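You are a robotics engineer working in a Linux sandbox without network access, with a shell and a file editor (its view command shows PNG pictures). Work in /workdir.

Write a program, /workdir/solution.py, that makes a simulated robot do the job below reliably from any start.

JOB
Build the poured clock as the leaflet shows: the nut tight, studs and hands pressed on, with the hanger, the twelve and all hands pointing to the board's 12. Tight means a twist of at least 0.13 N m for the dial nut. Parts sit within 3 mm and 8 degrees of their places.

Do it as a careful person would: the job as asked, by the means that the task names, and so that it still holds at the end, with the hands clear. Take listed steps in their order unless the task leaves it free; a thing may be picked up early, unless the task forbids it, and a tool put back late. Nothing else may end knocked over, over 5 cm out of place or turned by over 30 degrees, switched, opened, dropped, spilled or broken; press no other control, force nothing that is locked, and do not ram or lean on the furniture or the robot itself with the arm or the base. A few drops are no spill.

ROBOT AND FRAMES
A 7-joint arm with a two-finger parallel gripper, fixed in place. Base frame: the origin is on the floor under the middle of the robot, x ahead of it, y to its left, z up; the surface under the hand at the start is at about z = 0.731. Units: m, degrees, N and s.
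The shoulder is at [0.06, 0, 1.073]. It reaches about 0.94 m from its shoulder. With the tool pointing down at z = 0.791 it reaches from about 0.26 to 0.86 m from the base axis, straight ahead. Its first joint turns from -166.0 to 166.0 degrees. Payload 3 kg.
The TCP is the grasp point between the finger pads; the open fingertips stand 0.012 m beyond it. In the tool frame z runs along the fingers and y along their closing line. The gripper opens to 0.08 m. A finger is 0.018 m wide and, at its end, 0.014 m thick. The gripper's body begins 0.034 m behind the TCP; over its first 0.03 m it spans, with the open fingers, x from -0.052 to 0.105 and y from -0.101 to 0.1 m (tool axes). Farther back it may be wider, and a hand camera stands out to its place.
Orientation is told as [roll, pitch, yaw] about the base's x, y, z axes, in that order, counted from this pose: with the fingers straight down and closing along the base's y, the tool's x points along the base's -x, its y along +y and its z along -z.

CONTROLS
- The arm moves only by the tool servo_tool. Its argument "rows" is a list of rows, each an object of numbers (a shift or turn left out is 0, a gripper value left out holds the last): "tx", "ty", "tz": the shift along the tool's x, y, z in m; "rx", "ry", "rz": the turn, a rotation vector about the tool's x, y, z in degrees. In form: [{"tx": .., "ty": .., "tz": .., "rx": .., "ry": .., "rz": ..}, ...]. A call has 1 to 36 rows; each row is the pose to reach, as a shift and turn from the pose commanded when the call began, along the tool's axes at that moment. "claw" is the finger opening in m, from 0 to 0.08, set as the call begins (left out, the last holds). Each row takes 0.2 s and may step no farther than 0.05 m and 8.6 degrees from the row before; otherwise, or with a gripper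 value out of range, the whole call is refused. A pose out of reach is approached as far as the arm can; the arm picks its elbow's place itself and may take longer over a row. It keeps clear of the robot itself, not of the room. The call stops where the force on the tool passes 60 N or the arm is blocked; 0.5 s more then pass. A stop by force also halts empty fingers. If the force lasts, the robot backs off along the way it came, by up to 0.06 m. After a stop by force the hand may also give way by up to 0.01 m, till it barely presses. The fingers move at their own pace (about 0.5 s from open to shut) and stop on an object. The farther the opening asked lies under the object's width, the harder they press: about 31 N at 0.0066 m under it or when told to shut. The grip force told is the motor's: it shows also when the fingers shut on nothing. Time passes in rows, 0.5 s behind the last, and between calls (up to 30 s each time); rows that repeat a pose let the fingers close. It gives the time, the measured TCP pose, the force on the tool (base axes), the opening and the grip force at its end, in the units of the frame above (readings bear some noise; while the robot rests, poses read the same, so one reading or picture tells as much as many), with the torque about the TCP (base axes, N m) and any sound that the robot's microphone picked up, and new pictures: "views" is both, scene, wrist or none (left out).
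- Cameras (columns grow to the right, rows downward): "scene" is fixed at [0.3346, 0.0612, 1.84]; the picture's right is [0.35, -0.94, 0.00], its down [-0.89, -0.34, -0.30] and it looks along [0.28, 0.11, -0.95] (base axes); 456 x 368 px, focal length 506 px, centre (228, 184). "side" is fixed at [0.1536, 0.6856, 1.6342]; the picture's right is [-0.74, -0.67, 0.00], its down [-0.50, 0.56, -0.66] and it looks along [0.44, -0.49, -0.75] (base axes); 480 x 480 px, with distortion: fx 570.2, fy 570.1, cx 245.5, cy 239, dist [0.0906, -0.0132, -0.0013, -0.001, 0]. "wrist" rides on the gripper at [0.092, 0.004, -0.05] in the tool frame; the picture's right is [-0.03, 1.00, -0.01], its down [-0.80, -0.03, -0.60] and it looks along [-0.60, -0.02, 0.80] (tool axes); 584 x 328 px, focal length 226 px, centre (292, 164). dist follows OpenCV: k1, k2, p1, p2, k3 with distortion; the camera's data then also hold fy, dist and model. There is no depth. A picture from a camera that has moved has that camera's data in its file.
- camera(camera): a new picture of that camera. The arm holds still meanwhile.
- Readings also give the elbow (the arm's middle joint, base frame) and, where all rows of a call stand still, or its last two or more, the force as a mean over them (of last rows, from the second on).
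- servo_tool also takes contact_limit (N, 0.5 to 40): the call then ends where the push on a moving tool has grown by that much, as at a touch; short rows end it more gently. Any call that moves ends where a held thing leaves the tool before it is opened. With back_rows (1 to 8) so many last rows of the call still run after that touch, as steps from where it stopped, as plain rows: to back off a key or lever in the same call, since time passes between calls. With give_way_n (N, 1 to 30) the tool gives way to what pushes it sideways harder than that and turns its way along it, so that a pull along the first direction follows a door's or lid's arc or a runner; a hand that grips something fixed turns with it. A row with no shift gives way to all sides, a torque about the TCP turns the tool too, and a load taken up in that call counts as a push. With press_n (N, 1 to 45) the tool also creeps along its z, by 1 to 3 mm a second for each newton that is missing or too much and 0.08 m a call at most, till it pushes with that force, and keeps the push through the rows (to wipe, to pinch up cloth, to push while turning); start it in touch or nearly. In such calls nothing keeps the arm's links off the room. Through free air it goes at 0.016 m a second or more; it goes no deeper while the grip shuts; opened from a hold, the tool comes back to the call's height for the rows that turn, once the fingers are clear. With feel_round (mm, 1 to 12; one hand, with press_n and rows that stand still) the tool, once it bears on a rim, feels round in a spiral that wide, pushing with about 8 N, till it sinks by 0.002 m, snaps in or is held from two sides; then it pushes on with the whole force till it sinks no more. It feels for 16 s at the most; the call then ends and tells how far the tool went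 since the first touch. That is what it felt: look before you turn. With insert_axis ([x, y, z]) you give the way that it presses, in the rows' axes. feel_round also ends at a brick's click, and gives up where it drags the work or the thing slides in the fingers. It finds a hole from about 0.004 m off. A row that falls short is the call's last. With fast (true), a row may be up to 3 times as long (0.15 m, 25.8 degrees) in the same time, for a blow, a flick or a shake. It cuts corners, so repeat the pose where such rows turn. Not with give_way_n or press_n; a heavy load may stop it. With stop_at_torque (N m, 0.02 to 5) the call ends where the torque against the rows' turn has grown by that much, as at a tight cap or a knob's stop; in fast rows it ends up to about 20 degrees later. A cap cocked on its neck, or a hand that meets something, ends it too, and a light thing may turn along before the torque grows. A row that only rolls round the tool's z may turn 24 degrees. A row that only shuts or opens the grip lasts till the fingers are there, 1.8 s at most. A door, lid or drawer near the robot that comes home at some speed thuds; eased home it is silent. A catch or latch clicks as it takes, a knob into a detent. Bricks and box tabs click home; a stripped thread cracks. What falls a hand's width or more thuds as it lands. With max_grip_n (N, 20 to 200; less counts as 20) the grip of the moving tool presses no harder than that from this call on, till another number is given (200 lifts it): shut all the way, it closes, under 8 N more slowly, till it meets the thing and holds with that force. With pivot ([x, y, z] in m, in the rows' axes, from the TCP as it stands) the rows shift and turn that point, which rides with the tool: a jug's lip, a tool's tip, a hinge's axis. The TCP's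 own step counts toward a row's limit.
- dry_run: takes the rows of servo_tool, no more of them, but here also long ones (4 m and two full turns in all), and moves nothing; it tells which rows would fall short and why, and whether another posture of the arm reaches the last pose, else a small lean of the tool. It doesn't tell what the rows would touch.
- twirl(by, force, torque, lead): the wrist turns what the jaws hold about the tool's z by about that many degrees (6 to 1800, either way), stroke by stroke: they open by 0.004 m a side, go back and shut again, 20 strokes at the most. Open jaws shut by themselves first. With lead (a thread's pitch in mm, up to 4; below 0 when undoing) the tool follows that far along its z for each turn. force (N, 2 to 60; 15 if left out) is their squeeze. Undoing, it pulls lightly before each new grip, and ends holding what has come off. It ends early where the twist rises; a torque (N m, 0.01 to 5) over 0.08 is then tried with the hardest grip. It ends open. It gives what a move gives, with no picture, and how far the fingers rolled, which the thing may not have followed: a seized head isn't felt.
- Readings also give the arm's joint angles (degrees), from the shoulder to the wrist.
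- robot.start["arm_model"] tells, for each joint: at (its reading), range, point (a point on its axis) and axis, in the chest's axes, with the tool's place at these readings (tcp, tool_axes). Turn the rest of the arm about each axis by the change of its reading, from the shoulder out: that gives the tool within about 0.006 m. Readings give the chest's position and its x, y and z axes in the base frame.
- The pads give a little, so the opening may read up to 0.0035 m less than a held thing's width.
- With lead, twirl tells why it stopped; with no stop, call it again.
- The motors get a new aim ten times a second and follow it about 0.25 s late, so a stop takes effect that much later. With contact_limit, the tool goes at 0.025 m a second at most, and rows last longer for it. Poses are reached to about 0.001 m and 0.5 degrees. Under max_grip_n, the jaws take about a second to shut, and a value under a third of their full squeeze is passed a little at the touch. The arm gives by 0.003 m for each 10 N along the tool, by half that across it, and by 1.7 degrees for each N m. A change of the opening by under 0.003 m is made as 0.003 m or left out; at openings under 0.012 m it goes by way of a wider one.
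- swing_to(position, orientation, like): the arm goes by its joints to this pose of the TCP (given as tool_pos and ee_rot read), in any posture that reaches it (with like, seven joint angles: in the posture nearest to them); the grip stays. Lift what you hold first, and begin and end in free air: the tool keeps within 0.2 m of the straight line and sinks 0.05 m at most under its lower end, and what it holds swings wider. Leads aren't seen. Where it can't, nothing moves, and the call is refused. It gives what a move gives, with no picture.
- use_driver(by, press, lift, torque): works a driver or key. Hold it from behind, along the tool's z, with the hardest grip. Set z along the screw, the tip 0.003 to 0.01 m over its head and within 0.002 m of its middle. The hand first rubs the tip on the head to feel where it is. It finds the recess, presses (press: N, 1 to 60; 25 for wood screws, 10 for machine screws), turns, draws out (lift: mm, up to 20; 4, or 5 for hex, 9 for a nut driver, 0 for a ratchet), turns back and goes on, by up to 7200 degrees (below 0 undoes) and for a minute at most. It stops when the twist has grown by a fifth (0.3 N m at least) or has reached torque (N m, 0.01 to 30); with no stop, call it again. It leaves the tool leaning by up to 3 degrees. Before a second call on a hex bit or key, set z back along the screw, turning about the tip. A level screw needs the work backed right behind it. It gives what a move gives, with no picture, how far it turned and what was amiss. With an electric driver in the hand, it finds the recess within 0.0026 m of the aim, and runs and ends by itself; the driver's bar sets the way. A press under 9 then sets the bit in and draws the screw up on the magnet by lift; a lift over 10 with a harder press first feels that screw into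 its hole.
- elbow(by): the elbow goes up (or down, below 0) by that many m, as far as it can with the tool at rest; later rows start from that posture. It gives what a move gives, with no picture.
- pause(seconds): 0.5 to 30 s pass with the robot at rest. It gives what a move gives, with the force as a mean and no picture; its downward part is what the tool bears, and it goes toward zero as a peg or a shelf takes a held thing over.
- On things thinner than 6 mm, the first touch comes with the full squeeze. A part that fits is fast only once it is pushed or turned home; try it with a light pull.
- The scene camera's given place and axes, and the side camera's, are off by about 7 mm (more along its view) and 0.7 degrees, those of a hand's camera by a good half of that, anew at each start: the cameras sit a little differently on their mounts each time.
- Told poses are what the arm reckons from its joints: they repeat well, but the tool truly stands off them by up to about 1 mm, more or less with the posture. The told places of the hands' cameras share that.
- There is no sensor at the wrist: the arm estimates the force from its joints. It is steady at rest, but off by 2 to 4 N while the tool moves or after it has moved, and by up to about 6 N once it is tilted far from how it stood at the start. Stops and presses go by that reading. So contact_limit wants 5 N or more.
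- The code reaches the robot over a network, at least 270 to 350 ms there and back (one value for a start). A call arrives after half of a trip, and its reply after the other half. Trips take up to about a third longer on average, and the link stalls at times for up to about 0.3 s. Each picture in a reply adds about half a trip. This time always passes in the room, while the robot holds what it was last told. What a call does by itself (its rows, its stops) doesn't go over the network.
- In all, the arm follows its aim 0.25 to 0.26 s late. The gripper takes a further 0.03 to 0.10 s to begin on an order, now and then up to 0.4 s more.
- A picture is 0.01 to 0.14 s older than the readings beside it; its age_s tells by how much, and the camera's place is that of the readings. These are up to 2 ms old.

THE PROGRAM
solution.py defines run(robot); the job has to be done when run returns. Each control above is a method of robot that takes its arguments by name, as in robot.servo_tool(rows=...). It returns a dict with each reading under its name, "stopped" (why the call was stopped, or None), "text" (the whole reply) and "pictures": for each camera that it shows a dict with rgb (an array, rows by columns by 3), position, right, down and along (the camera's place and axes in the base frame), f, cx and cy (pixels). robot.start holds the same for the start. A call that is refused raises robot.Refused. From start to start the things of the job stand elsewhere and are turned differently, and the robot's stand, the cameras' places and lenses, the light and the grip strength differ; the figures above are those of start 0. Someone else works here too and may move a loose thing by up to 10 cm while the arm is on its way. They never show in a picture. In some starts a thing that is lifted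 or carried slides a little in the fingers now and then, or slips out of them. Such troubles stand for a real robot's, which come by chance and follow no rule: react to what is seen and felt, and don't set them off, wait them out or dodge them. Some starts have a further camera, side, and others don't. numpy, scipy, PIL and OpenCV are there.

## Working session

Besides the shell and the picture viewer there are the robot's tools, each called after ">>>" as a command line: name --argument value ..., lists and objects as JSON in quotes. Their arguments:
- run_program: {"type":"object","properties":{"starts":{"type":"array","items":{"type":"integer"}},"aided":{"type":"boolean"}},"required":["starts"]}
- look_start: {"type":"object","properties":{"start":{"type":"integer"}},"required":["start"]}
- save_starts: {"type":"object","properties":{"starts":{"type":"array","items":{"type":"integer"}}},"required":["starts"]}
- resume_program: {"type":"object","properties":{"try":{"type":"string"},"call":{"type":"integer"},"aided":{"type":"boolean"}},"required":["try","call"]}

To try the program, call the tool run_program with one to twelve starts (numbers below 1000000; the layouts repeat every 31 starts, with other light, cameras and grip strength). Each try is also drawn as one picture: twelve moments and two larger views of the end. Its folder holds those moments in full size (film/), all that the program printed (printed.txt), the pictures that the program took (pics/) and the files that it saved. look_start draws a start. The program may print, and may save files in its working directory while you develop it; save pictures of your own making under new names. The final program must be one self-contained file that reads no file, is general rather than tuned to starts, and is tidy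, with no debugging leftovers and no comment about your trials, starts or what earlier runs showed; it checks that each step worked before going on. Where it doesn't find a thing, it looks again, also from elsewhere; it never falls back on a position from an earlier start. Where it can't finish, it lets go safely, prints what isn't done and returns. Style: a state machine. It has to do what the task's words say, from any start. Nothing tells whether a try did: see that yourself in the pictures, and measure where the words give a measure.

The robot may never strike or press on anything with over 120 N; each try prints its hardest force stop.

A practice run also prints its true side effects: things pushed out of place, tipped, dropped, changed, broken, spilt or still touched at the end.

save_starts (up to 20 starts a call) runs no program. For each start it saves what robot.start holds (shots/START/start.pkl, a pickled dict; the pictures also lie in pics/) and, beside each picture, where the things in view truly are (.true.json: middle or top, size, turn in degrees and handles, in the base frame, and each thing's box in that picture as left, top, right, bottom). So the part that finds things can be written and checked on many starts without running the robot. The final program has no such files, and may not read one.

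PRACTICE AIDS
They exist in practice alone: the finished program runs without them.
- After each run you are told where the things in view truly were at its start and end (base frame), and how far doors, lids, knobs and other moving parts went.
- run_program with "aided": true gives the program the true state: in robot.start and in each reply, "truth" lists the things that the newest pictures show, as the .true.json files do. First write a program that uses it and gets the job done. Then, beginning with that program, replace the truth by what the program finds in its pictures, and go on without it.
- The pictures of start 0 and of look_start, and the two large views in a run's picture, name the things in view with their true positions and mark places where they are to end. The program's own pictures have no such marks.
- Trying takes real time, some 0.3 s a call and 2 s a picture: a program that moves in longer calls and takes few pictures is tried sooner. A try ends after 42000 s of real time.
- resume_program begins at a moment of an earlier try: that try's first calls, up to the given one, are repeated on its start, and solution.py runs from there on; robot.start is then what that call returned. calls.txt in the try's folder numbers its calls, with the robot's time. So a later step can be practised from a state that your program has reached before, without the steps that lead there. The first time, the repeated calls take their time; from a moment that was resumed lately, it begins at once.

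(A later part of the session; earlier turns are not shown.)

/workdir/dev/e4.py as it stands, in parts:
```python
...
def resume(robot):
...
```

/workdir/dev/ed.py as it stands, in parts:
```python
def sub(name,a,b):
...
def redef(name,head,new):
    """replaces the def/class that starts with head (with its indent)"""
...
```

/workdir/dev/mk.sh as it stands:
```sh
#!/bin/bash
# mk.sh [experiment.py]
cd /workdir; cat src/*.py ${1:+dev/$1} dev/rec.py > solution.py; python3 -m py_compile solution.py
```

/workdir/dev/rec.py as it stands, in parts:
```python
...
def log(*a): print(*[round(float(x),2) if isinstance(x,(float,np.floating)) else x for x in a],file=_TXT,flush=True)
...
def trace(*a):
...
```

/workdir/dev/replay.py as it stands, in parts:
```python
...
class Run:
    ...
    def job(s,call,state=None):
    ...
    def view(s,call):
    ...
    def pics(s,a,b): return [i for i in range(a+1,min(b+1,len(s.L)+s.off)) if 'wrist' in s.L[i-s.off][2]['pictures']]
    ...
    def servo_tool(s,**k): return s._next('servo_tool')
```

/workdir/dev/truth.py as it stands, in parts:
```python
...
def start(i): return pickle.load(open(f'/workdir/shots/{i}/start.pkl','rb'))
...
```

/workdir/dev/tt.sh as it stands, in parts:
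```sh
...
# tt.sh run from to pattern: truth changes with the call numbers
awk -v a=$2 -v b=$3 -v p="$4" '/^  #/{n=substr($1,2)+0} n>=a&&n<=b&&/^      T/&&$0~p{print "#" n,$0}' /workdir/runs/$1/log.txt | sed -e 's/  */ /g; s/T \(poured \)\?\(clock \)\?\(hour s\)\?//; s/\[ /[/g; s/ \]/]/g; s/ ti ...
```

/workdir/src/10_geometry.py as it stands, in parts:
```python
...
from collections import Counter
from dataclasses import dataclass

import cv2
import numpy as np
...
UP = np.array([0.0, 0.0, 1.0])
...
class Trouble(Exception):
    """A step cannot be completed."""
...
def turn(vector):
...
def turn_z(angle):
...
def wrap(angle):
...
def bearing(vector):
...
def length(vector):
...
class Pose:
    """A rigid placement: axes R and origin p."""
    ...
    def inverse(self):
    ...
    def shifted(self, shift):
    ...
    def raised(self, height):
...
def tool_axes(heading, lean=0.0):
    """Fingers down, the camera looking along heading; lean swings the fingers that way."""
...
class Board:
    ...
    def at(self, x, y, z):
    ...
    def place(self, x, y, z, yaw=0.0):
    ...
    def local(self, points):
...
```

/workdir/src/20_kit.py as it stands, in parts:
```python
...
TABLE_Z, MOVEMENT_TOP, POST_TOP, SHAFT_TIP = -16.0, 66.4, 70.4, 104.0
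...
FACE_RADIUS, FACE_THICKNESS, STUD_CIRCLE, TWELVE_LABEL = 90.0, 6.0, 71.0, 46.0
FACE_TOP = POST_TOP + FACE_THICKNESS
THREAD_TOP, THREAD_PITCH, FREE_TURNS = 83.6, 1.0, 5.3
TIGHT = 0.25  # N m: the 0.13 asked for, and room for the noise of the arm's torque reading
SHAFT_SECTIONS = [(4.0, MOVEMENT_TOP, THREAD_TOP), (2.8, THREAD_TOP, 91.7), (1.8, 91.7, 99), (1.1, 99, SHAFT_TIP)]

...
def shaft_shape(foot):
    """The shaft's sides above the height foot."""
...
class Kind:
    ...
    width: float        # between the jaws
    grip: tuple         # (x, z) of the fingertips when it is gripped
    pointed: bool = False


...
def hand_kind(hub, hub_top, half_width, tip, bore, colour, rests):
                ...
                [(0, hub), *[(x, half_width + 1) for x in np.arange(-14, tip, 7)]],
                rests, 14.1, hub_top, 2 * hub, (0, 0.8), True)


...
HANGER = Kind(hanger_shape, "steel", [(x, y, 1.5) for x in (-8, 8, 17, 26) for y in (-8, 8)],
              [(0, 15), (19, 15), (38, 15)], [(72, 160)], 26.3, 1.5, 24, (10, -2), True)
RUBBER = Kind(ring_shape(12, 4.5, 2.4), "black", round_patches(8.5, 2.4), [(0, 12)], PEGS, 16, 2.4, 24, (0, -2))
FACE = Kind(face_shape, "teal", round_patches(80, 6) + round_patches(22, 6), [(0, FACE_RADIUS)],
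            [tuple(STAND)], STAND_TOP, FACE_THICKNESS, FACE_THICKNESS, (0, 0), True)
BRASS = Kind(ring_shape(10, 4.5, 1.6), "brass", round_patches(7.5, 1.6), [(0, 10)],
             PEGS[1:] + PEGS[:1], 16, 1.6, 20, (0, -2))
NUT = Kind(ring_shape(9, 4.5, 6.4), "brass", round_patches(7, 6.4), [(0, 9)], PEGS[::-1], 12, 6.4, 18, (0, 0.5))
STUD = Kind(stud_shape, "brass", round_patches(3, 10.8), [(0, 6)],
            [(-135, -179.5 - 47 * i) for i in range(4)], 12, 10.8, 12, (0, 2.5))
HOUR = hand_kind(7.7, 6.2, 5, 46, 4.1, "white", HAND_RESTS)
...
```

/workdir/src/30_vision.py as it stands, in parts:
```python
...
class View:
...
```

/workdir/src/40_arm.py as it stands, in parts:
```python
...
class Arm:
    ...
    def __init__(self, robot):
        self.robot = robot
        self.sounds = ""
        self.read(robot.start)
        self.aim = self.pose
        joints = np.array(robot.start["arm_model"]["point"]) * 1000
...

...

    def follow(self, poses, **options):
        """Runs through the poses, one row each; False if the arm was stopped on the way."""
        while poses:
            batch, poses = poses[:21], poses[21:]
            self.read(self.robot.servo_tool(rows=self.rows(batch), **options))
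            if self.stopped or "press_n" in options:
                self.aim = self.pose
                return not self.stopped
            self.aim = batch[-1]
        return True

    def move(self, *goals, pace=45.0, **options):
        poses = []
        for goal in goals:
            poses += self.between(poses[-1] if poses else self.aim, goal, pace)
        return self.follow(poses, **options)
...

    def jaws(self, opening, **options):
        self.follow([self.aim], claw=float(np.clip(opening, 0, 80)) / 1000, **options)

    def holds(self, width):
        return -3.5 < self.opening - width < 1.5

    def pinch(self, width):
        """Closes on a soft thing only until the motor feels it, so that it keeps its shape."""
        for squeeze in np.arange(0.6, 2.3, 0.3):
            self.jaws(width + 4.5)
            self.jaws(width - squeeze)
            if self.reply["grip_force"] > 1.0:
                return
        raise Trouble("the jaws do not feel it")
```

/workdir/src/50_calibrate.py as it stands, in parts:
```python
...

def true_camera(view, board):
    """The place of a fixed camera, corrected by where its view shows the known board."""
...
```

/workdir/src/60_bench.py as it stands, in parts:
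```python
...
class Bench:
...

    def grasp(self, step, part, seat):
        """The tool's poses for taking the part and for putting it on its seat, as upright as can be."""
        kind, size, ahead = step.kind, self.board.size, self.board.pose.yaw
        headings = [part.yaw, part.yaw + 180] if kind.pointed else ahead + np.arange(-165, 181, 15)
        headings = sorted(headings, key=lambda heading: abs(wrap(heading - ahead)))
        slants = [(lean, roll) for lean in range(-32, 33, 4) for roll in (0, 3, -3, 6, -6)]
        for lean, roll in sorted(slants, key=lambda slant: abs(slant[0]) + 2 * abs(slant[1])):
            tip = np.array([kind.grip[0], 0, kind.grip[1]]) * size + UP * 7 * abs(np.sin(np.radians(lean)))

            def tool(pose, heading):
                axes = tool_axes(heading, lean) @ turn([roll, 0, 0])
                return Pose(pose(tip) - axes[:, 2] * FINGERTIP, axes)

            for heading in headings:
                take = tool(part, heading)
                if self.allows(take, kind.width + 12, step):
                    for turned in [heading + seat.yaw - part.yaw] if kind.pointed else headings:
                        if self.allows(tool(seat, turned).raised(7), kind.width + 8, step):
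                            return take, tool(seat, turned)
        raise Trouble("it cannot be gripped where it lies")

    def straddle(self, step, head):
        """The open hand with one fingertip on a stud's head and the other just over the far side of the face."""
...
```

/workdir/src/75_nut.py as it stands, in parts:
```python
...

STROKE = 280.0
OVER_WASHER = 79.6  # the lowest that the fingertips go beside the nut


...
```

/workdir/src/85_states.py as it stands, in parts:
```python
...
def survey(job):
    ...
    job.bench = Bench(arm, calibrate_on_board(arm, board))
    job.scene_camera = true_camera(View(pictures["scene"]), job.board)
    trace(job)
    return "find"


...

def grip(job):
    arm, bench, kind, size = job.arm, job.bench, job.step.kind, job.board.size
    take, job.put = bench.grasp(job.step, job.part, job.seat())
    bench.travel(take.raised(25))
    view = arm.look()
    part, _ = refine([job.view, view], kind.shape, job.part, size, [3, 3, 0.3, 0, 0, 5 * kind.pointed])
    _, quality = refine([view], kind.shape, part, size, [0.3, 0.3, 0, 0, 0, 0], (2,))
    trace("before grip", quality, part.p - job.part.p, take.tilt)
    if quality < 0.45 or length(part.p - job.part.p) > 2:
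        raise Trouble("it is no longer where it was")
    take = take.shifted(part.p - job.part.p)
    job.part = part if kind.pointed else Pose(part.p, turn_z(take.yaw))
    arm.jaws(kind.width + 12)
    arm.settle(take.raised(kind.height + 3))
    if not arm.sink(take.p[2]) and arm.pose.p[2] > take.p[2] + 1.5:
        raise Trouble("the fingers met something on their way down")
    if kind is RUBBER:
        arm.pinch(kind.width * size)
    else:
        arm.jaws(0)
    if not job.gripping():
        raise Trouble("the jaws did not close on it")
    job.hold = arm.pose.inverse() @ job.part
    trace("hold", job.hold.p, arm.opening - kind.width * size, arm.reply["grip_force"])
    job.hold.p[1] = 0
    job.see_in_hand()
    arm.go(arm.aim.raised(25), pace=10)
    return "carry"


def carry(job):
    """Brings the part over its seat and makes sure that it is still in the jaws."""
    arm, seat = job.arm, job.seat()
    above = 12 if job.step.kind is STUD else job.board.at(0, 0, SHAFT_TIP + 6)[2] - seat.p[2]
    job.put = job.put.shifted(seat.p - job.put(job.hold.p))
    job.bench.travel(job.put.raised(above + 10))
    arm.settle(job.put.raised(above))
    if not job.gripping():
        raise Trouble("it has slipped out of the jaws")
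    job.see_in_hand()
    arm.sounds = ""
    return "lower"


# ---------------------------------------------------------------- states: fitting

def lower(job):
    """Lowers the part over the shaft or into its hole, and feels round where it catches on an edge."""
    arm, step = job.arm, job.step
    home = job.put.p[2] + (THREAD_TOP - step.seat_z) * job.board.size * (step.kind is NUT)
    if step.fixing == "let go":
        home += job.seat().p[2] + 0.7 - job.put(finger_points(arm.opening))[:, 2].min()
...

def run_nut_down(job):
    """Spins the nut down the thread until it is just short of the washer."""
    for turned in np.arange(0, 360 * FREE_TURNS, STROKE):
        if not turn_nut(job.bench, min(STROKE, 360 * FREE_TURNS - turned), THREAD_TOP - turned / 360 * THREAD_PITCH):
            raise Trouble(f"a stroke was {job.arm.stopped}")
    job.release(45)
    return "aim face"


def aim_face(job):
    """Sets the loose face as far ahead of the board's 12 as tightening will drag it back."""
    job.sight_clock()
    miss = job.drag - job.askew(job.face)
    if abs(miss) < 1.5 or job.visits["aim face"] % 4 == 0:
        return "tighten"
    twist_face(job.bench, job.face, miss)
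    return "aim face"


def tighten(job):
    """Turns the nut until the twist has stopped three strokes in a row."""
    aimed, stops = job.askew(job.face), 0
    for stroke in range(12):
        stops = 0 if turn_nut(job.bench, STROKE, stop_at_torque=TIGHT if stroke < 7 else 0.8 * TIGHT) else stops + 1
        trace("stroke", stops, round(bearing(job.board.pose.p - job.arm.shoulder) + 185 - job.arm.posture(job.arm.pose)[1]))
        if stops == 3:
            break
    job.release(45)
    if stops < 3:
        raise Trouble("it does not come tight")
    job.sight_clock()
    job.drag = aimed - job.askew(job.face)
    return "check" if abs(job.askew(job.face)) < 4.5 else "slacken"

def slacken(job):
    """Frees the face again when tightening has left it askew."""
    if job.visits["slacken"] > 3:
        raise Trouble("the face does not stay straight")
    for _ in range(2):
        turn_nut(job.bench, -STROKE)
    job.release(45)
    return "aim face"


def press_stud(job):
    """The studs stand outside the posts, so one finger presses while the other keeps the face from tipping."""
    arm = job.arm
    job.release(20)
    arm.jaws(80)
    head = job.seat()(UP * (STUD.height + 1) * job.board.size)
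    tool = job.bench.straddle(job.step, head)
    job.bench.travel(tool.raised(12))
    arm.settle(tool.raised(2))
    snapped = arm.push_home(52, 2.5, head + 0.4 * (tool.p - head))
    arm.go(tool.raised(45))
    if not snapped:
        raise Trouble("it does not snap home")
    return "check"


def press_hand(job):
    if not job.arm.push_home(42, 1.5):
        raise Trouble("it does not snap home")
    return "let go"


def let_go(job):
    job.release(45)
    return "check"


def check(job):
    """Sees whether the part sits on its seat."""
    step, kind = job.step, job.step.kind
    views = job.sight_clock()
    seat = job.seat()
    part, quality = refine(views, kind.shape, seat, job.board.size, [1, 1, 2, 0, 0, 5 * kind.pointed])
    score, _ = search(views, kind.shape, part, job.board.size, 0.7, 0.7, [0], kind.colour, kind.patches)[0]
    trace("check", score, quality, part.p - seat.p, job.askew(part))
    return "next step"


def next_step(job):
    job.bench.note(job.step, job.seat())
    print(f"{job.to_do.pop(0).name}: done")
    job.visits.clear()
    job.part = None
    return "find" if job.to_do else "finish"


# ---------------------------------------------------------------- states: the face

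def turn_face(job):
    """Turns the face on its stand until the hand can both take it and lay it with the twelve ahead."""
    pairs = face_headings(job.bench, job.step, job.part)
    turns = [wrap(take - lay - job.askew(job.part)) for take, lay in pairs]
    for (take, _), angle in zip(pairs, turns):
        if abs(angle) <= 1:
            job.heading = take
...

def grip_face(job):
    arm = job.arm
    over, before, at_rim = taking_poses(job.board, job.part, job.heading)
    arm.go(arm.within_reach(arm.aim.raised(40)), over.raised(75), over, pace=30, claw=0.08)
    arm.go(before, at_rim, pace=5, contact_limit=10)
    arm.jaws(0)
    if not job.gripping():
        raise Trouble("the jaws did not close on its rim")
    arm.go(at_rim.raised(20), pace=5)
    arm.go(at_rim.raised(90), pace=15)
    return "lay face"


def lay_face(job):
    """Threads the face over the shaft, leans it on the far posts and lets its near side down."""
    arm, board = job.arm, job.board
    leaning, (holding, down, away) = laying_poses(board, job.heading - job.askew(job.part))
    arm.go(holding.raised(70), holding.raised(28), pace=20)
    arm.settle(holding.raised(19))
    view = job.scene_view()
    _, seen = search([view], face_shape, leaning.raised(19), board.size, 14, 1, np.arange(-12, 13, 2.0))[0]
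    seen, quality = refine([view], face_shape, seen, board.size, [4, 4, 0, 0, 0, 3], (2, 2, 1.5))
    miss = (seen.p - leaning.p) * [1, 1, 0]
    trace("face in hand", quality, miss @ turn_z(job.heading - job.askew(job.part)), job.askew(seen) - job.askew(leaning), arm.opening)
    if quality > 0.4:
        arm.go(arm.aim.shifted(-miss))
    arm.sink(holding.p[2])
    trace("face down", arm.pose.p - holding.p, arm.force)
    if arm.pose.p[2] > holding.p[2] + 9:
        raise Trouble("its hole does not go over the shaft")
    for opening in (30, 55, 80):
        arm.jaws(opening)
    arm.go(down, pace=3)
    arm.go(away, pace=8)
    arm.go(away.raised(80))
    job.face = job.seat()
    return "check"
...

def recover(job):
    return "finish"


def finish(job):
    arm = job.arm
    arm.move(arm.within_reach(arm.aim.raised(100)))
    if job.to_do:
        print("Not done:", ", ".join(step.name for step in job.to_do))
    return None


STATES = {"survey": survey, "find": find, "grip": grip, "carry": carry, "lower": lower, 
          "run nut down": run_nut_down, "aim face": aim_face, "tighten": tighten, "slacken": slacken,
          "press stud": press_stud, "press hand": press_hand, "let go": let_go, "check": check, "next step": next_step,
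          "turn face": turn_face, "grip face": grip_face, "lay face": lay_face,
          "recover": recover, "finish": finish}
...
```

View /workdir/v/a.png

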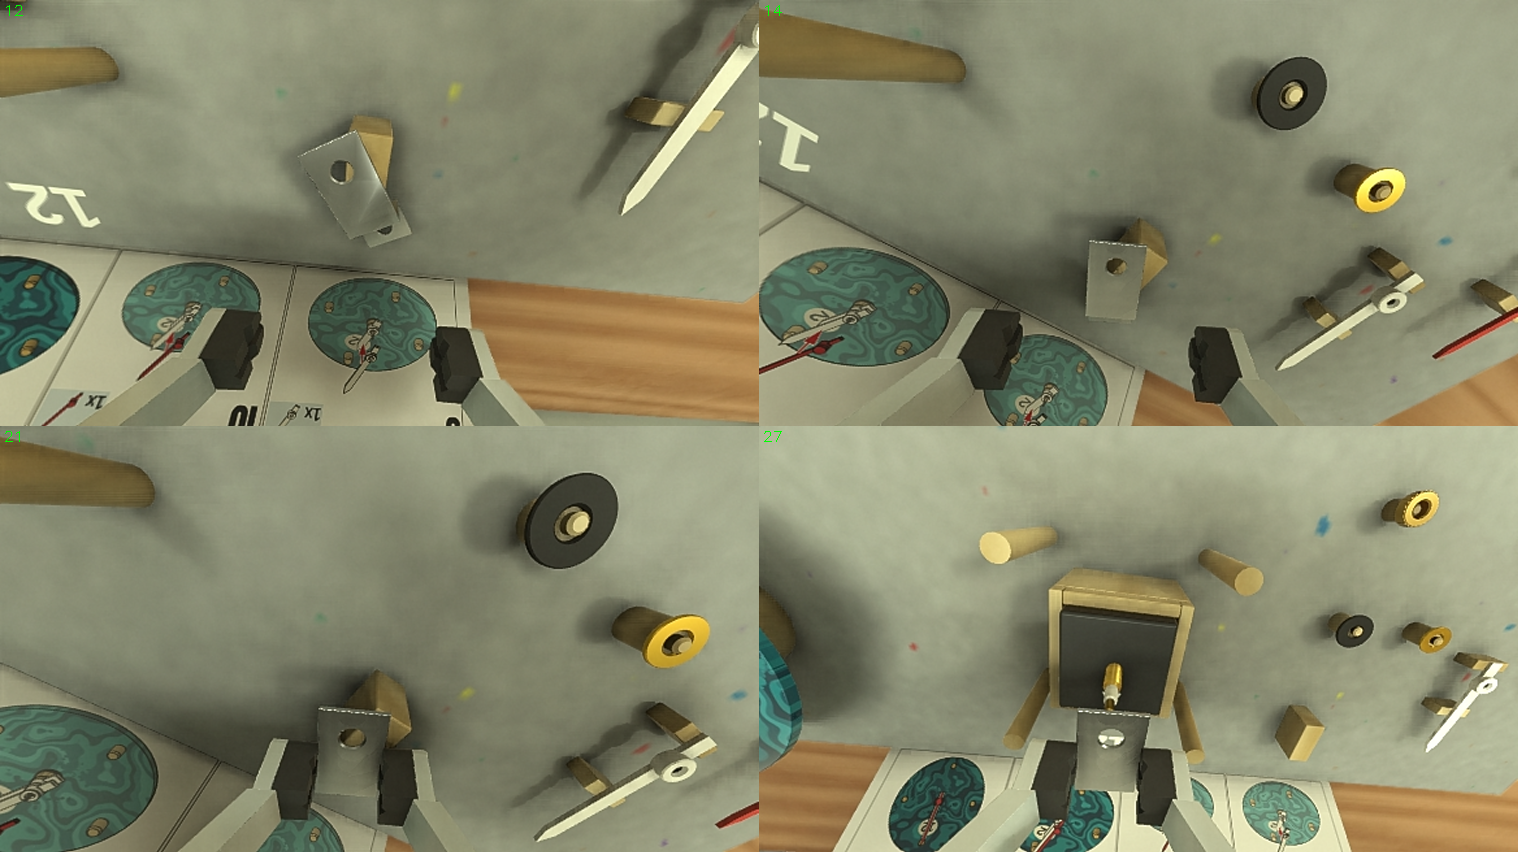

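```bash
cd /workdir/dev; cat > t10.py <<'E'
from replay import *
for r in sys.argv[1:]:
    R=Run(r);print(r)
    for s in R.S:
        if s[1]!='lower': continue
        j=R.job(s[0],'lower');k=j.step.kind
        if k is RUBBER: continue
        a,b=R.pics(s[0]-12,s[0])[-2:];out=[]
        for c in (a,b):
            v=R.view(c);h=v.tool@j.hold
            _,g=search([v],k.shape,h,j.board.size,(8,1),0.5,np.arange(-20,21,2.) if k.pointed else [0],k.colour,k.patches)[0]
            p,q=refine([v],k.shape,g,j.board.size,[3,.5,2,0,0,5*k.pointed],(3,3,2,1.5))
            d=h.inverse()@p;out.append('g%5.1f x%5.1f z%5.1f w%5.1f q%.2f'%((h.inverse()@g).p[0],d.p[0],d.p[2],d.yaw,q))
        print('%-11s'%j.step.name[:11],' | '.join(out))
E
OMP_NUM_THREADS=1 python3 t10.py 027_start1 027_start2 027_start6 027_start7
```

```text
027_start1
hanger      g  1.0 x  1.6 z -0.4 w -0.7 q0.95 | g  1.5 x  1.6 z -0.1 w  2.1 q0.83
027_start2
hanger      g  0.5 x -1.4 z  1.8 w  6.2 q0.73 | g  0.0 x -1.1 z  0.7 w  0.1 q0.81
brass washe g -1.0 x -1.0 z -0.2 w -0.0 q0.68 | g  1.0 x -0.7 z  0.1 w -0.0 q0.82
dial nut    g -1.0 x -1.9 z -0.7 w  0.0 q0.80 | g -1.5 x -2.6 z -1.0 w  0.0 q0.82
stud at 12  g -0.5 x -1.1 z -0.3 w -0.0 q0.91 | g  0.0 x -0.6 z -0.2 w  0.0 q0.91
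stud at 3   g -1.0 x -1.7 z -0.3 w -0.0 q1.00 | g -0.5 x -0.5 z  0.3 w  0.0 q0.92
stud at 6   g -0.5 x -1.5 z -0.6 w -0.0 q1.00 | g  0.0 x  0.2 z  0.4 w -0.0 q0.92
stud at 9   g -1.0 x -1.8 z -0.7 w -0.0 q0.92 | g -0.5 x -0.8 z -0.1 w -0.0 q0.85
hour hand   g  0.0 x  0.8 z -0.3 w  0.2 q0.94 | g  0.5 x  1.3 z -0.7 w -0.0 q0.95
minute hand g  0.5 x  0.5 z  0.2 w -0.4 q0.99 | g  0.5 x  1.0 z -0.2 w -0.4 q0.95
second hand g -3.0 x -3.2 z  0.0 w -0.0 q0.81 | g  0.0 x  2.3 z -1.0 w -0.1 q0.93
027_start6
hanger      g -0.5 x -0.0 z  0.3 w -0.5 q0.82 | g -0.5 x -0.1 z  0.2 w -0.2 q0.75
brass washe g -1.0 x -1.7 z -0.5 w  0.0 q0.77 | g -1.5 x -2.1 z -0.8 w  0.0 q0.86
dial nut    g -1.0 x -2.3 z -0.8 w -0.0 q0.77 | g -1.5 x -1.8 z -0.6 w -0.0 q0.70
stud at 12  g  0.0 x -0.2 z -0.3 w  0.0 q1.00 | g  8.0 x  7.4 z -0.4 w -0.0 q0.36
stud at 3   g  0.0 x -0.8 z -0.3 w  0.0 q1.00 | g  0.0 x -0.5 z -0.1 w  0.0 q1.00
stud at 6   g  0.0 x -1.0 z -0.5 w  0.0 q1.00 | g  0.0 x -0.2 z  0.1 w  0.0 q1.00
stud at 9   g  0.0 x -0.9 z -0.3 w -0.0 q1.00 | g -0.5 x  0.1 z  0.2 w -0.0 q0.83
hour hand   g  0.5 x  0.4 z -0.0 w -0.2 q0.89 | g  0.5 x  2.5 z  1.0 w -0.2 q0.83
minute hand g  0.0 x -0.0 z  0.0 w  0.0 q0.91 | g -0.5 x  0.4 z -0.5 w -3.5 q0.92
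second hand g -0.5 x  1.6 z -0.9 w -0.8 q0.80 | g -1.0 x  1.6 z -0.9 w -0.8 q0.91
027_start7
hanger      g -0.5 x  0.4 z -0.5 w  0.6 q0.76 | g -1.0 x -1.3 z  0.3 w -0.0 q0.81
brass washe g -0.5 x -0.9 z -0.3 w -0.0 q0.67 | g  1.0 x  0.6 z  0.4 w  0.0 q0.69
dial nut    g -1.5 x -1.9 z -0.6 w  0.0 q0.80 | g -1.0 x -2.9 z -1.2 w  0.0 q0.87
stud at 12  g -0.5 x -1.0 z -0.5 w  0.0 q1.00 | g  0.5 x  0.3 z  0.4 w  0.0 q0.77
stud at 3   g -0.5 x -1.0 z -0.6 w  0.0 q1.00 | g  0.5 x  0.5 z  0.4 w  0.0 q0.91
stud at 6   g  0.0 x -1.1 z -0.6 w -0.0 q1.00 | g  0.0 x -0.2 z  0.0 w -0.0 q0.93
stud at 9   g -0.5 x -1.3 z -0.5 w -0.0 q1.00 | g  0.5 x -0.1 z  0.3 w  0.0 q0.92
hour hand   g  0.0 x  0.5 z -0.3 w -0.1 q0.97 | g  0.0 x  0.2 z -0.1 w -0.3 q0.94
minute hand g  0.5 x -0.6 z  0.4 w -0.5 q0.92 | g  0.5 x  0.9 z -0.4 w -0.7 q0.87
second hand g -2.0 x  0.3 z -0.0 w  0.2 q0.97 | g -1.5 x  0.6 z -0.5 w  0.2 q0.92
```

```bash
cd /workdir/dev; cat > /tmp/e.py <<'E'
from ed import *
# arm
sub('40','''        self.sounds = ""
        self.read''','''        self.sounds = ""
        self.false_alarms = 0
        self.read''')
redef('40','    def follow(','''
    def follow(self, poses, **options):
        """Runs through the poses, one row each; False if the arm was stopped on the way."""
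        while poses:
            batch, poses = poses[:21], poses[21:]
            self.read(self.robot.servo_tool(rows=self.rows(batch), **options))
            self.aim = self.pose if self.stopped or "press_n" in options else batch[-1]
            if self.false_alarms and "left the tool" in str(self.stopped):
                self.false_alarms -= 1
                rest = batch[int(np.argmin([length(pose.p - self.pose.p) for pose in batch])):]
                poses = self.between(self.pose, rest[0], 20) + rest[1:] + poses
            elif self.stopped:
                return False
        return True
''')
redef('40','    def jaws(','''
    def jaws(self, opening):
        self.false_alarms = 0
        self.follow([self.aim], claw=float(np.clip(opening, 0, 80)) / 1000)
''')
redef('40','    def pinch(','''
    def pinch(self, width):
        """Closes on a soft thing only until the motor feels it, so that it keeps its shape.
        So light a grip is now and then reported as lost while it still holds."""
        for squeeze in np.arange(0.6, 2.3, 0.3):
            self.jaws(width + 4.5)
            self.jaws(width - squeeze)
            if self.stopped or self.reply["grip_force"] > 0.7:
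                self.false_alarms = 8
                return
        raise Trouble("the jaws do not feel it")
''')
# kit: several grips
sub('20','    grip: tuple         # (x, z) of the fingertips when it is gripped','    grips: list         # (x, z) at which the fingertips can take it, the surest first')
sub('20','2 * hub, (0, 0.8), True)','2 * hub, [(0, 0.8)], True)')
sub('20','26.3, 1.5, 24, (10, -2), True)','26.3, 1.5, 24,\n              [(10, -2), (3, -2), (20, -2), (-4, -2), (14, 0.4)], True)')
sub('20','PEGS, 16, 2.4, 24, (0, -2))','\n              PEGS, 16, 2.4, 24, [(0, -2), (0, 0.4)])')
sub('20','[(0, 12)], \n','[(0, 12)],\n')
sub('20','FACE_THICKNESS, (0, 0), True)','FACE_THICKNESS, [], True)')
sub('20','16, 1.6, 20, (0, -2))','16, 1.6, 20, [(0, -2), (0, 0.4)])')
sub('20','6.4, 18, (0, 0.5))','6.4, 18, [(0, 0.5)])')
sub('20','10.8, 12, (0, 2.5))','10.8, 12, [(0, 2.5)])')
redef('60','    def grasp(','''
    def grasp(self, step, part, seat):
        """The tool's poses for taking the part and for putting it on its seat, as upright as can be."""
        kind, size, ahead = step.kind, self.board.size, self.board.pose.yaw
        headings = [part.yaw, part.yaw + 180] if kind.pointed else ahead + np.arange(-165, 181, 15)
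        headings = sorted(headings, key=lambda heading: abs(wrap(heading - ahead)))
        slants = sorted(product(range(-32, 33, 4), (0, 3, -3, 6, -6)), key=lambda slant: np.abs(slant) @ [1, 2])

        def tool(pose, heading):
            axes = tool_axes(heading, lean) @ turn([roll, 0, 0])
            tip = np.array([x, 0, z]) * size + UP * 7 * abs(np.sin(np.radians(lean)))
            return Pose(pose(tip) - axes[:, 2] * FINGERTIP, axes)

        for (x, z), (lean, roll), heading in product(kind.grips, slants, headings):
            take = tool(part, heading)
            if all(self.allows(take, opening, step) for opening in (kind.width + 12, kind.width * size - 2)):
                for turned in [heading + seat.yaw - part.yaw] if kind.pointed else headings:
                    if self.allows(tool(seat, turned).raised(7), kind.width + 8, step):
                        trace("grasp", x, z, lean, roll, round(wrap(heading - ahead)), round(wrap(turned - ahead)))
                        return take, tool(seat, turned)
        raise Trouble("it cannot be gripped where it lies")
''')
sub('10','from dataclasses import dataclass\n','from dataclasses import dataclass\nfrom itertools import product\n')
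redef('50','def true_camera(','''
def fixed_cameras(pictures, board):
    """The places of the fixed cameras that see the board well, corrected by where they show it."""
    cameras = {}
    for name in sorted(set(pictures) - {"wrist"}):
        view = View(pictures[name])
        _, seen = best_match(search([view], board_shape, board.pose.raised(height), board.size, 50, 2,
                                    np.arange(-2.5, 2.6, 0.5))[0] for height in (-20, -10, 0, 10, 20))
        seen, quality = refine([view], board_shape, seen, board.size, [10, 10, 15, 0.7, 0.7, 1], (3, 3, 2, 1.5))
        trace(name, quality)
        if quality > 0.6:
            cameras[name] = board.pose @ seen.inverse() @ view.told
    return cameras
''')
E
PYTHONPATH=. python3 /tmp/e.py; cat > ../src/80_job.py <<'E'


# ---------------------------------------------------------------- what the states share

class Job:
    """What is known about the work so far."""

    def __init__(self, robot):
        self.robot, self.arm = robot, Arm(robot)
        self.bench = None
        self.cameras = {}           # the true places of the fixed cameras
        self.face = None            # the face's pose once it is on the shaft
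        self.to_do = list(LEAFLET)
        self.begin_step()

    def begin_step(self):
        self.visits = Counter()     # how often each state has run for this step
        self.part = None            # where its part was last seen lying
        self.view = None            # the view in which it was seen
        self.take = None            # the tool's pose when it took the part
        self.hold = None            # the part's pose in the tool's frame while it is held
        self.put = None             # the tool's pose for putting it on its seat
        self.heading = None         # the direction in which the hand takes the face
        self.fast = False           # whether it has snapped home or come tight

    @property
    def step(self):
        return self.to_do[0]

    @property
    def board(self):
        return self.bench.board

    def seat(self):
        if self.step.kind is STUD:
            hole = turn_z(-30 * self.step.hour) @ [STUD_CIRCLE, 0, FACE_THICKNESS]
            return self.face @ Pose(hole * self.board.size)
        return self.board.place(0, 0, self.step.seat_z)

    def askew(self, pose):
        """How far a part points away from the board's 12."""
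        return wrap(pose.yaw - self.board.pose.yaw)

    def gripping(self):
        return self.arm.holds(self.step.kind.width * self.board.size)

    def release(self, rise):
        self.arm.jaws(self.step.kind.width + 8)
        self.hold = None
        self.arm.go(self.arm.aim.raised(rise), pace=15)

    def sight_clock(self):
        """Looks at the clock from two sides and brings the places of shaft and face up to date."""
        board, size = self.board, self.board.size
        views = [self.bench.look_at(board.at(0, 0, FACE_TOP), heading, 15, 75) for heading in (0, 90)]
        if self.face is None:
            shape, guess, yaws = nest_shape, board.pose, [0]
        else:
            shape, guess, yaws = face_shape, board.place(0, 0, POST_TOP), ALL_YAWS
        _, seen = search(views, shape, guess, size, 14, 1, yaws)[0]
        seen, quality = refine(views, shape, seen, size, [3, 3, 0.2, 0, 0, 3])
        shaft, shaft_quality = refine(views, shaft_shape(min(self.step.seat_z + self.step.kind.height, 93)),
                                      board.pose.shifted((seen.p - board.pose.p) * [1, 1, 0]), size,
                                      [0.5, 0.5, 0, 0, 0, 0], (2, 1.5, 1.5))
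        trace("sight", quality, board.local(seen.p)[:2], self.askew(seen), shaft_quality, board.local(shaft.p)[:2])
        if quality < 0.55:
            raise Trouble("the clock does not look as it should")
        if self.face is None:
            board.pose = Pose(shaft.p, seen.R)
        else:
            board.pose, self.face = shaft, seen
        return views

    def see_in_hand(self):
        """Corrects the hold if the hand camera shows that the part has slid or turned in the jaws."""
        kind, size, view = self.step.kind, self.board.size, self.arm.look()
        expected = view.tool @ self.hold
        _, other = search([view], kind.shape, expected, size, (8, 1), 0.5,
                          np.arange(-30, 31, 2.0) if kind.pointed else [0], kind.colour, kind.patches)[0]
        for guess, needed in ((expected, 0.6), (other, 0.7)):
            seen, quality = refine([view], kind.shape, guess, size, [3, 0.5, 0, 0, 0, 5 * kind.pointed], (5, 4, 3, 2))
            slide = expected.inverse() @ seen
            trace("in hand", quality, slide.p[0], slide.yaw)
            if quality > needed:
                turned = slide.yaw if self.step.fixing == "press hand" and abs(slide.yaw) > 1 else 0
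                self.hold = self.hold @ Pose([slide.p[0] * (abs(slide.p[0]) > 1), 0, 0], turn_z(turned))
                return

    def see_face_in_hand(self):
        """Corrects the hold by the fixed cameras; False if the arm hides the face from all of them."""
        for name, camera in self.cameras.items():
            view = View(self.robot.camera(camera=name)["pictures"][name])
            view.camera = camera
            _, seen = search([view], face_shape, self.arm.pose @ self.hold, self.board.size, 20, 1,
                             np.arange(-16, 17, 2.0))[0]
            seen, quality = refine([view], face_shape, seen, self.board.size, [4, 4, 0, 0, 0, 3], (2, 2, 1.5))
            trace("face in hand", name, quality, ((self.arm.pose @ self.hold).inverse() @ seen).p, self.askew(seen))
            if quality > 0.55:
                self.hold = self.arm.pose.inverse() @ seen
                return True
        return False
E
```

```text
(no output)
```

```bash
cd /workdir/dev; cat > /tmp/e.py <<'E'
from ed import *
sub('85','''    job.scene_camera = true_camera(View(pictures["scene"]), job.board)
''','''    job.cameras = fixed_cameras(pictures, job.board)
''')
redef('85','def grip(','''
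def grip(job):
    """Takes a second look from just above the part, then closes the jaws on it."""
    arm, bench, kind, size = job.arm, job.bench, job.step.kind, job.board.size
    take, job.put = bench.grasp(job.step, job.part, job.seat())
    bench.travel(take.raised(25))
    view = arm.look()
    part, _ = refine([job.view, view], kind.shape, job.part, size, [3, 3, 0.3, 0, 0, 5 * kind.pointed])
    _, quality = refine([view], kind.shape, part, size, [0.3, 0.3, 0, 0, 0, 0], (2,))
    trace("before grip", quality, part.p - job.part.p)
    if quality < 0.45 or length(part.p - job.part.p) > 2:
        raise Trouble("it is no longer where it was")
    job.take = take.shifted(part.p - job.part.p)
    job.part = part if kind.pointed else Pose(part.p, turn_z(take.yaw))
    arm.jaws(kind.width + 12)
    arm.settle(job.take.raised(kind.height + 3))
    if not arm.sink(job.take.p[2]) and arm.pose.p[2] > job.take.p[2] + 1.5:
        raise Trouble("the fingers met something on their way down")
    if kind is RUBBER:
        arm.pinch(kind.width * size)
    else:
        arm.jaws(0)
    if not job.gripping():
        raise Trouble("the jaws did not close on it")
    job.hold = arm.pose.inverse() @ job.part
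    trace("hold", job.hold.p, arm.opening - kind.width * size, arm.reply["grip_force"])
    job.hold.p[1] = 0
    return "straighten" if length(job.part.p - job.seat().p) < 3 else "carry"
''')
redef('85','def carry(','''
def carry(job):
    """Brings the part over its seat, and makes sure that it is still in the jaws as it was."""
    arm, kind, seat = job.arm, job.step.kind, job.seat()
    above = 12 if kind is STUD else job.board.at(0, 0, SHAFT_TIP + 6)[2] - seat.p[2]

    def onto_seat():
        axes = turn_z(-job.askew(job.put @ job.hold) * kind.pointed) @ job.put.R
        return Pose(seat.p - axes @ job.hold.p, axes)

    arm.go(arm.aim.raised(25), pace=10)
    job.bench.travel(onto_seat().raised(above + 10))
    if not job.gripping():
        raise Trouble("it has slipped out of the jaws")
    if kind is not RUBBER:
        job.see_in_hand()
    job.put = onto_seat()
    arm.settle(job.put.raised(above))
    arm.sounds = ""
    return "lower"
''')
redef('85','def run_nut_down(','''
def run_nut_down(job):
    """Spins the nut down the thread until it is just short of the washer."""
    height = job.board.local(job.part.p)[2] if job.hold is None else THREAD_TOP
    job.hold, lead = None, THREAD_PITCH / job.board.size / 360
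    while height > NUT_SHORT + 0.05:
        angle = min(STROKE, (height - NUT_SHORT) / lead)
        if not turn_nut(job.bench, angle, height):
            raise Trouble(f"a stroke was {job.arm.stopped}")
        height -= angle * lead
    job.release(45)
    return "aim face"
''')
redef('85','def aim_face(','''
def aim_face(job):
    """Sets the face, while it is still loose, as far ahead of the 12 as tightening drags it back."""
    for _ in range(3):
        job.sight_clock()
        miss = FACE_DRAG - job.askew(job.face)
        if abs(miss) < 1.5:
            break
        twist_face(job.bench, job.face, miss)
    return "tighten"
''')
redef('85','def tighten(','''
def tighten(job):
    """Turns the nut until the twist has stopped three strokes in a row, and gives it a last nip."""
    stops = 0
    for stroke in range(12):
        stops = 0 if turn_nut(job.bench, STROKE, stop_at_torque=TIGHT if stroke < 7 else 0.8 * TIGHT) else stops + 1
        trace("stroke", stops, round(bearing(job.board.pose.p - job.arm.shoulder) + 185 - job.arm.posture(job.arm.pose)[1]))
        if stops == 3:
            turn_nut(job.bench, NIP)
            job.fast = True
            return "let go"
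    raise Trouble("it does not come tight")
''')
redef('85','def slacken(','''
def slacken(job):
    """Frees the face again when tightening has left it askew."""
    job.fast = False
    for _ in range(2):
        turn_nut(job.bench, -STROKE)
    job.release(45)
    return "aim face"
''')
redef('85','def press_stud(','''
def press_stud(job):
    """The studs stand outside the posts, so one finger presses while the other keeps the face from tipping."""
    arm, head = job.arm, job.seat()(UP * (STUD.height + 1) * job.board.size)
    if job.hold is not None:
        job.release(20)
    arm.jaws(80)
    tool = job.bench.straddle(job.step, head)
    job.bench.travel(tool.raised(12))
    arm.settle(tool.raised(2))
    job.fast = arm.push_home(52, 2.5, head + (tool.p - head) * 0.4 / job.visits["press stud"])
    arm.go(tool.raised(45))
    return "check"
''')
redef('85','def press_hand(','''
def press_hand(job):
    job.fast = job.arm.push_home(42, 1.5)
    return "let go"


def press_down(job):
    """Pushes a part that has stayed high on the shaft down, with a fingertip on either side of the shaft."""
    arm, board, top = job.arm, job.board, job.step.seat_z + job.step.kind.height
    width = max([2 * radius for radius, _, high in SHAFT_SECTIONS if high > top], default=0)
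    over = board.tool(0, 0, SHAFT_TIP + 24)
    job.bench.travel(over.raised(10))
    arm.jaws(width + 2.5)
    arm.settle(over)
    arm.sink(board.at(0, 0, top)[2] + FINGERTIP + 1, touch=6)
    if job.step.fixing == "press hand":
        job.fast = arm.push_home(48, 2)
    arm.go(over.raised(10), pace=15)
    return "check"


def straighten(job):
    """Turns a part that sits askew on the shaft towards the 12."""
    arm, shaft = job.arm, Pose(job.board.pose.p)
    job.hold = None
    arm.go(shaft @ Pose(R=turn_z(-job.askew(job.part))) @ shaft.inverse() @ arm.aim)
    return "let go"
''')
redef('85','def check(','''
def check(job):
    """Sees whether the part sits on its seat as it should, and if not, chooses the remedy."""
    step, kind, size = job.step, job.step.kind, job.board.size
    views = job.sight_clock()
    seat = job.seat()
    score, part = best_match(search(views, kind.shape, seat.raised(height), size, 1.4, 0.7,
                                    ALL_YAWS if kind.pointed else [0], kind.colour, kind.patches)[0]
                             for height in (range(7) if kind is NUT else [0]))
    part, quality = refine(views, kind.shape, part, size, [1, 1, 2, 0, 0, 5 * kind.pointed])
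    trace("check", score, quality, part.p - seat.p, job.askew(part))
    if score < 0.48 or quality < 0.6:
        hanging = kind in (HANGER, RUBBER, BRASS) and job.visits["press down"] < job.visits["lower"]
        return "press down" if hanging else "find"
    job.part, job.view = part, views[0]
    if kind is NUT:
        if part.p[2] > seat.p[2] + 1.5:
            return "run nut down"
        if not job.fast:
            return "aim face"
        return "slacken" if abs(job.askew(job.face)) > ASKEW + job.visits["slacken"] / 2 else "next step"
    if kind is not FACE and kind.pointed and abs(job.askew(part)) > ASKEW:
        return "grip"
    if step.fixing != "let go" and not job.fast:
        return "press stud" if kind is STUD else "press down"
    return "next step"
''')
redef('85','def next_step(','''
def next_step(job):
    job.bench.note(job.step, job.seat())
    print(f"{job.to_do.pop(0).name}: done")
    job.begin_step()
    return "find" if job.to_do else "finish"
''')
sub('20','THREAD_TOP, THREAD_PITCH, FREE_TURNS = 83.6, 1.0, 5.3','THREAD_TOP, THREAD_PITCH = 83.6, 1.0')
sub('20','''TIGHT = 0.25  # N m: the 0.13 asked for, and room for the noise of the arm's torque reading
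''','''ASKEW = 3.5  # a part that points further off is put right; the job allows 8
''')
sub('75','''STROKE = 280.0
OVER_WASHER = 79.6  # the lowest that the fingertips go beside the nut
''','''STROKE, NIP = 280.0, 50.0
TIGHT = 0.25        # N m: the 0.13 asked for, and room for the noise of the arm's torque reading
NUT_SHORT = 78.4    # the nut's height just before it bears on the washer
OVER_WASHER = 79.6  # the lowest that the fingertips go beside the nut
FACE_DRAG = 2.0     # tightening turns the face along by about this much
''')
E
PYTHONPATH=. python3 /tmp/e.py
```

```text
(no output)
```

```bash
cd /workdir/dev; cat > /tmp/e.py <<'E'
from ed import *
redef('85','def grip_face(','''
def grip_face(job):
    arm = job.arm
    over, before, job.take = taking_poses(job.board, job.part, job.heading)
    arm.go(arm.within_reach(arm.aim.raised(40)), over.raised(75), over, pace=30, claw=0.08)
    arm.go(before, job.take, pace=5, contact_limit=10)
    arm.jaws(0)
    if not job.gripping():
        raise Trouble("the jaws did not close on its rim")
    job.heading -= job.askew(job.part)
    leaning, (holding, _, _) = laying_poses(job.board, job.heading)
    job.hold = holding.inverse() @ leaning
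    return "carry face"


def carry_face(job):
    """Brings the face over the shaft and sees how it sits in the jaws, swinging it into sight if need be."""
    arm, shaft = job.arm, Pose(job.board.pose.p)
    leaning, (holding, _, _) = laying_poses(job.board, job.heading)
    arm.go(job.take.raised(20), pace=5)
    arm.go(job.take.raised(90), pace=15)
    arm.go(holding.raised(70), holding.raised(28), pace=20)
    for swing in (35, 70):
        if not job.gripping() or job.see_face_in_hand():
            break
        shown = shaft @ Pose(UP * 70, turn_z(swing)) @ shaft.inverse() @ holding
        arm.go(arm.aim.raised(shown.p[2] - arm.aim.p[2]), shown, pace=20)
    else:
        job.see_face_in_hand()
    if not job.gripping():
        raise Trouble("it has slipped out of the jaws")
    better = job.heading + leaning.yaw - (holding @ job.hold).yaw
    if all(job.bench.room(pose, 80, job.step) >= 0 for pose in laying_poses(job.board, better)[1]):
        job.heading = better
    return "lay face"
''')
redef('85','def lay_face(','''
def lay_face(job):
    """Threads the face over the shaft, leans it on the far posts and lets its near side down."""
    arm = job.arm
    leaning, (holding, down, away) = laying_poses(job.board, job.heading)
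    holding = holding.shifted(leaning.p - holding(job.hold.p))
    arm.go(holding.raised(arm.aim.p[2] - holding.p[2]), holding.raised(28), pace=20)
    arm.settle(holding.raised(19))
    arm.sink(holding.p[2])
    trace("face down", arm.pose.p - holding.p, arm.force)
    if arm.pose.p[2] > holding.p[2] + 9:
        raise Trouble("its hole does not go over the shaft")
    job.face, job.hold = job.seat(), None
    arm.open_wide()
    arm.go(down, pace=3)
    arm.go(away, pace=8)
    arm.go(away.raised(80))
    return "check"
''')
sub('40','''    def holds(self''','''    def open_wide(self):
        for opening in (30, 55, 80):
            self.jaws(max(opening, self.opening))

    def holds(self''')
sub('80','# the direction in which the hand takes the face','# the direction in which the hand takes, and then lays, the face')
sub('80','''    def sight_clock(self):''','''    def empty_hand(self):
        """Puts what the jaws still hold back where it was taken, and draws the open hand away."""
        arm, kind = self.arm, self.step.kind
        if self.hold is not None and self.gripping() and not self.fast:
            self.bench.travel(self.take.raised(25), pace=20)
            arm.sink(self.take.p[2])
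        self.hold = None
        if kind is FACE:
            arm.open_wide()
        else:
            arm.jaws(max(arm.opening, kind.width + 8))
        arm.move(arm.within_reach(arm.aim.shifted(-35 * arm.aim.R[:, 2])), pace=10)
        arm.move(arm.within_reach(arm.aim.raised(max(self.board.at(0, 0, TRAVEL_Z)[2] + 40 - arm.aim.p[2], 0))))

    def sight_clock(self):''')
redef('85','def recover(','''
def recover(job):
    """Frees the hand and takes the step up again from wherever its part turns out to be."""
    if job.bench is None:
        return "survey"
    job.empty_hand()
    return "check" if job.visits["lower"] or job.visits["lay face"] else "find"
''')
redef('85','def finish(','''
def finish(job):
    """Lets go, lifts the hand clear and tells what is left to do."""
    arm = job.arm
    with suppress(Trouble, job.robot.Refused):
        if job.to_do and job.bench is not None:
            job.empty_hand()
    with suppress(job.robot.Refused):
        arm.move(arm.within_reach(arm.aim.raised(100)), claw=0.06)
    print("Not done: " + ", ".join(step.name for step in job.to_do) if job.to_do else "The clock is built.")
    return None
''')
sub('10','from dataclasses','from contextlib import suppress\nfrom dataclasses')
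t=open('/workdir/src/85_states.py').read()
t=t[:t.index('STATES = {')]+'''STATES = {state.__name__.replace("_", " "): state for state in (
    survey, find, grip, carry, lower, let_go, check, next_step,
    turn_face, grip_face, carry_face, lay_face,
    run_nut_down, aim_face, tighten, slacken,
    press_stud, press_hand, press_down, straighten, recover, finish)}
PATIENCE = 7  # how often a state may run for one step


def run(robot):
    job, state = Job(robot), "survey"
    job, state = trace.resume(job, state)
    while state:
        job.visits[state] += 1
        if job.visits[state] > PATIENCE:
            state = "finish"
        trace(job, state)
        try:
            state = STATES[state](job)
        except (Trouble, robot.Refused) as trouble:
            print(f"{job.step.name}, {state}: {trouble}")
            trace("TROUBLE", state, trouble)
            state = "recover"
'''
open('/workdir/src/85_states.py','w').write(t)
E
PYTHONPATH=. python3 /tmp/e.py; ./mk.sh; cat > t11.py <<'E'
from replay import *
R=Run('027_start6')
for s in R.S:
    if s[1]!='check': continue
    j=R.job(s[0],'check');j.fast=True;V=[R.view(c) for c in R.pics(s[0],s[0]+6)[:2]]
    it=iter(V);j.bench.look_at=lambda *a:next(it);t=time.time();print(j.step.name,check(j),round(time.time()-t,1))
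t=time.time();print(fixed_cameras(R.start['pictures'],R.job(12).board).keys(),time.time()-t)
R=Run('027_start1');j=R.job(12,'grip');t=time.time();j.bench.grasp(j.step,j.part,j.seat());print(time.time()-t)
E
OMP_NUM_THREADS=1 python3 t11.py | grep -v sight
```

```text
  check 0.91 0.89 [-0.79 -0.32 -0.14] -0.07
hanger next step 0.4
  check 0.35 0.45 [-0.24 -0.76 -1.25] 0.0
rubber washer press down 0.1
  check 1.07 0.98 [ 0.38  0.16 -0.26] 0.13
face next step 1.1
  check 0.93 0.81 [ 0.57 -0.01 -0.15] 0.0
brass washer next step 0.6
  check 0.9 0.78 [-0.06 -0.22  0.11] 0.0
dial nut next step 0.6
  check 1.1 0.94 [-0.08 -0.03  0.27] 2.76
stud at 12 next step 0.6
  check 1.11 0.91 [-0.22 -0.02  0.43] 2.86
stud at 3 next step 0.6
  check 1.16 0.84 [-0.18 -0.05 -0.19] 2.7
stud at 6 next step 0.6
  check 1.08 0.93 [-0.24  0.25 -0.08] 2.93
stud at 9 next step 0.6
  check 0.94 0.87 [ 0.1  -0.18  0.28] -0.88
hour hand next step 0.9
  check 1.02 0.9 [-0.14 -0.33  0.39] -3.75
minute hand grip 1.1
  check 1.09 0.94 [ 0.03 -0.12 -0.03] -0.61
second hand next step 1.0
  scene 0.89
  side 0.93
dict_keys(['scene', 'side']) 1.9135081768035889
  grasp 10 -2 -12 -6 31 0
0.11696720123291016
```

```bash
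cd /workdir/dev; cat > /tmp/e.py <<'E'
from ed import *
sub('60','''        slants = sorted(product(range(-32, 33, 4), (0, 3, -3, 6, -6)), key=lambda slant: np.abs(slant) @ [1, 2])
''','''        ways = [(*spot, lean, roll) for spot in kind.grips for lean in range(-32, 33, 4) for roll in range(-6, 7, 3)]
        ways.sort(key=lambda way: np.abs(np.subtract(way, (*kind.grips[0], 0, 0))) @ [0.7, 15, 1, 3])
''')
sub('60','for (x, z), (lean, roll), heading in product(kind.grips, slants, headings):','for (x, z, lean, roll), heading in product(ways, headings):')
E
PYTHONPATH=. python3 /tmp/e.py; ./mk.sh; cat > t11.py <<'E'
from replay import *
R=Run('027_start1');j=R.job(12,'grip');t=time.time();j.bench.grasp(j.step,j.part,j.seat());print(time.time()-t)
for yaw in (-80,-50,-31,15,45,60,79,100,140,180):
    p=j.board.place(*(np.array([89.3,160.3])-19*turn_z(yaw)[:2,0]),26.3,yaw);t=time.time()
    try: j.bench.grasp(j.step,p,j.seat())
    except Trouble as e: print(e)
E
OMP_NUM_THREADS=1 python3 t11.py; cat > sm.sh <<'E'
#!/bin/bash
# sm.sh NNN: one line of states for each try of a run, with troubles and what was repeated
for d in /workdir/runs/$1_start*; do echo "--- $(basename $d)"; python3 - $d <<'P'
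import sys,re,collections
t=open(sys.argv[1]+'/log.txt').read()
seen=collections.Counter();out=[]
for blk in t.split('\n== ')[1:]:
    head=blk.split('\n')[0];n,rest=head.split(' ',1);seen[rest]+=1
    odd=seen[rest]>1 and not re.search('face : (find|turn)',rest) or re.search('recover|press down|straighten|slacken',rest)
    if odd: out.append(head.replace(' : ',':'))
    for l in blk.split('\n'):
        if 'TROUBLE' in l: out.append(n+' '+rest.split(' :')[0]+l[9:90])
        if l.startswith('  felt'): out.append(n+' '+rest.split(' :')[0]+' felt')
        m=re.match(r'  in hand (\S+) (\S+) (\S+)',l)
        if m and (float(m[1])<.6 or abs(float(m[2]))>1 or abs(float(m[3]))>1): out.append(n+' '+rest.split(' :')[0]+l[1:])
        if l.startswith('  face in hand'): out.append(re.sub(' +',' ',l[2:]))
out.append('strokes '+' '.join(a+':'+b for a,b in re.findall(r'stroke (\d) (-?\d+)',t)))
out.append('press '+' '.join(re.findall(r'  p .*?([\d.]+) *\]\n',b)[-1].split('.')[0] for b in t.split('\n== ') if '\n  p ' in b))
print('; '.join(out))
P
done
E
chmod +x sm.sh
```

```text
  grasp 20 -2 -8 0 31 0
0.0698235034942627
  grasp -4 -2 0 0 -80 0
  grasp 20 -2 -12 0 -50 0
  grasp 20 -2 -8 3 -31 0
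  grasp 20 -2 0 0 15 0
  grasp -4 -2 20 0 45 0
  grasp -4 -2 -16 3 -120 -180
  grasp -4 -2 0 0 -101 -180
  grasp 3 -2 0 0 -80 -180
  grasp 10 -2 -4 0 140 0
  grasp 10 -2 0 0 0 -180
```

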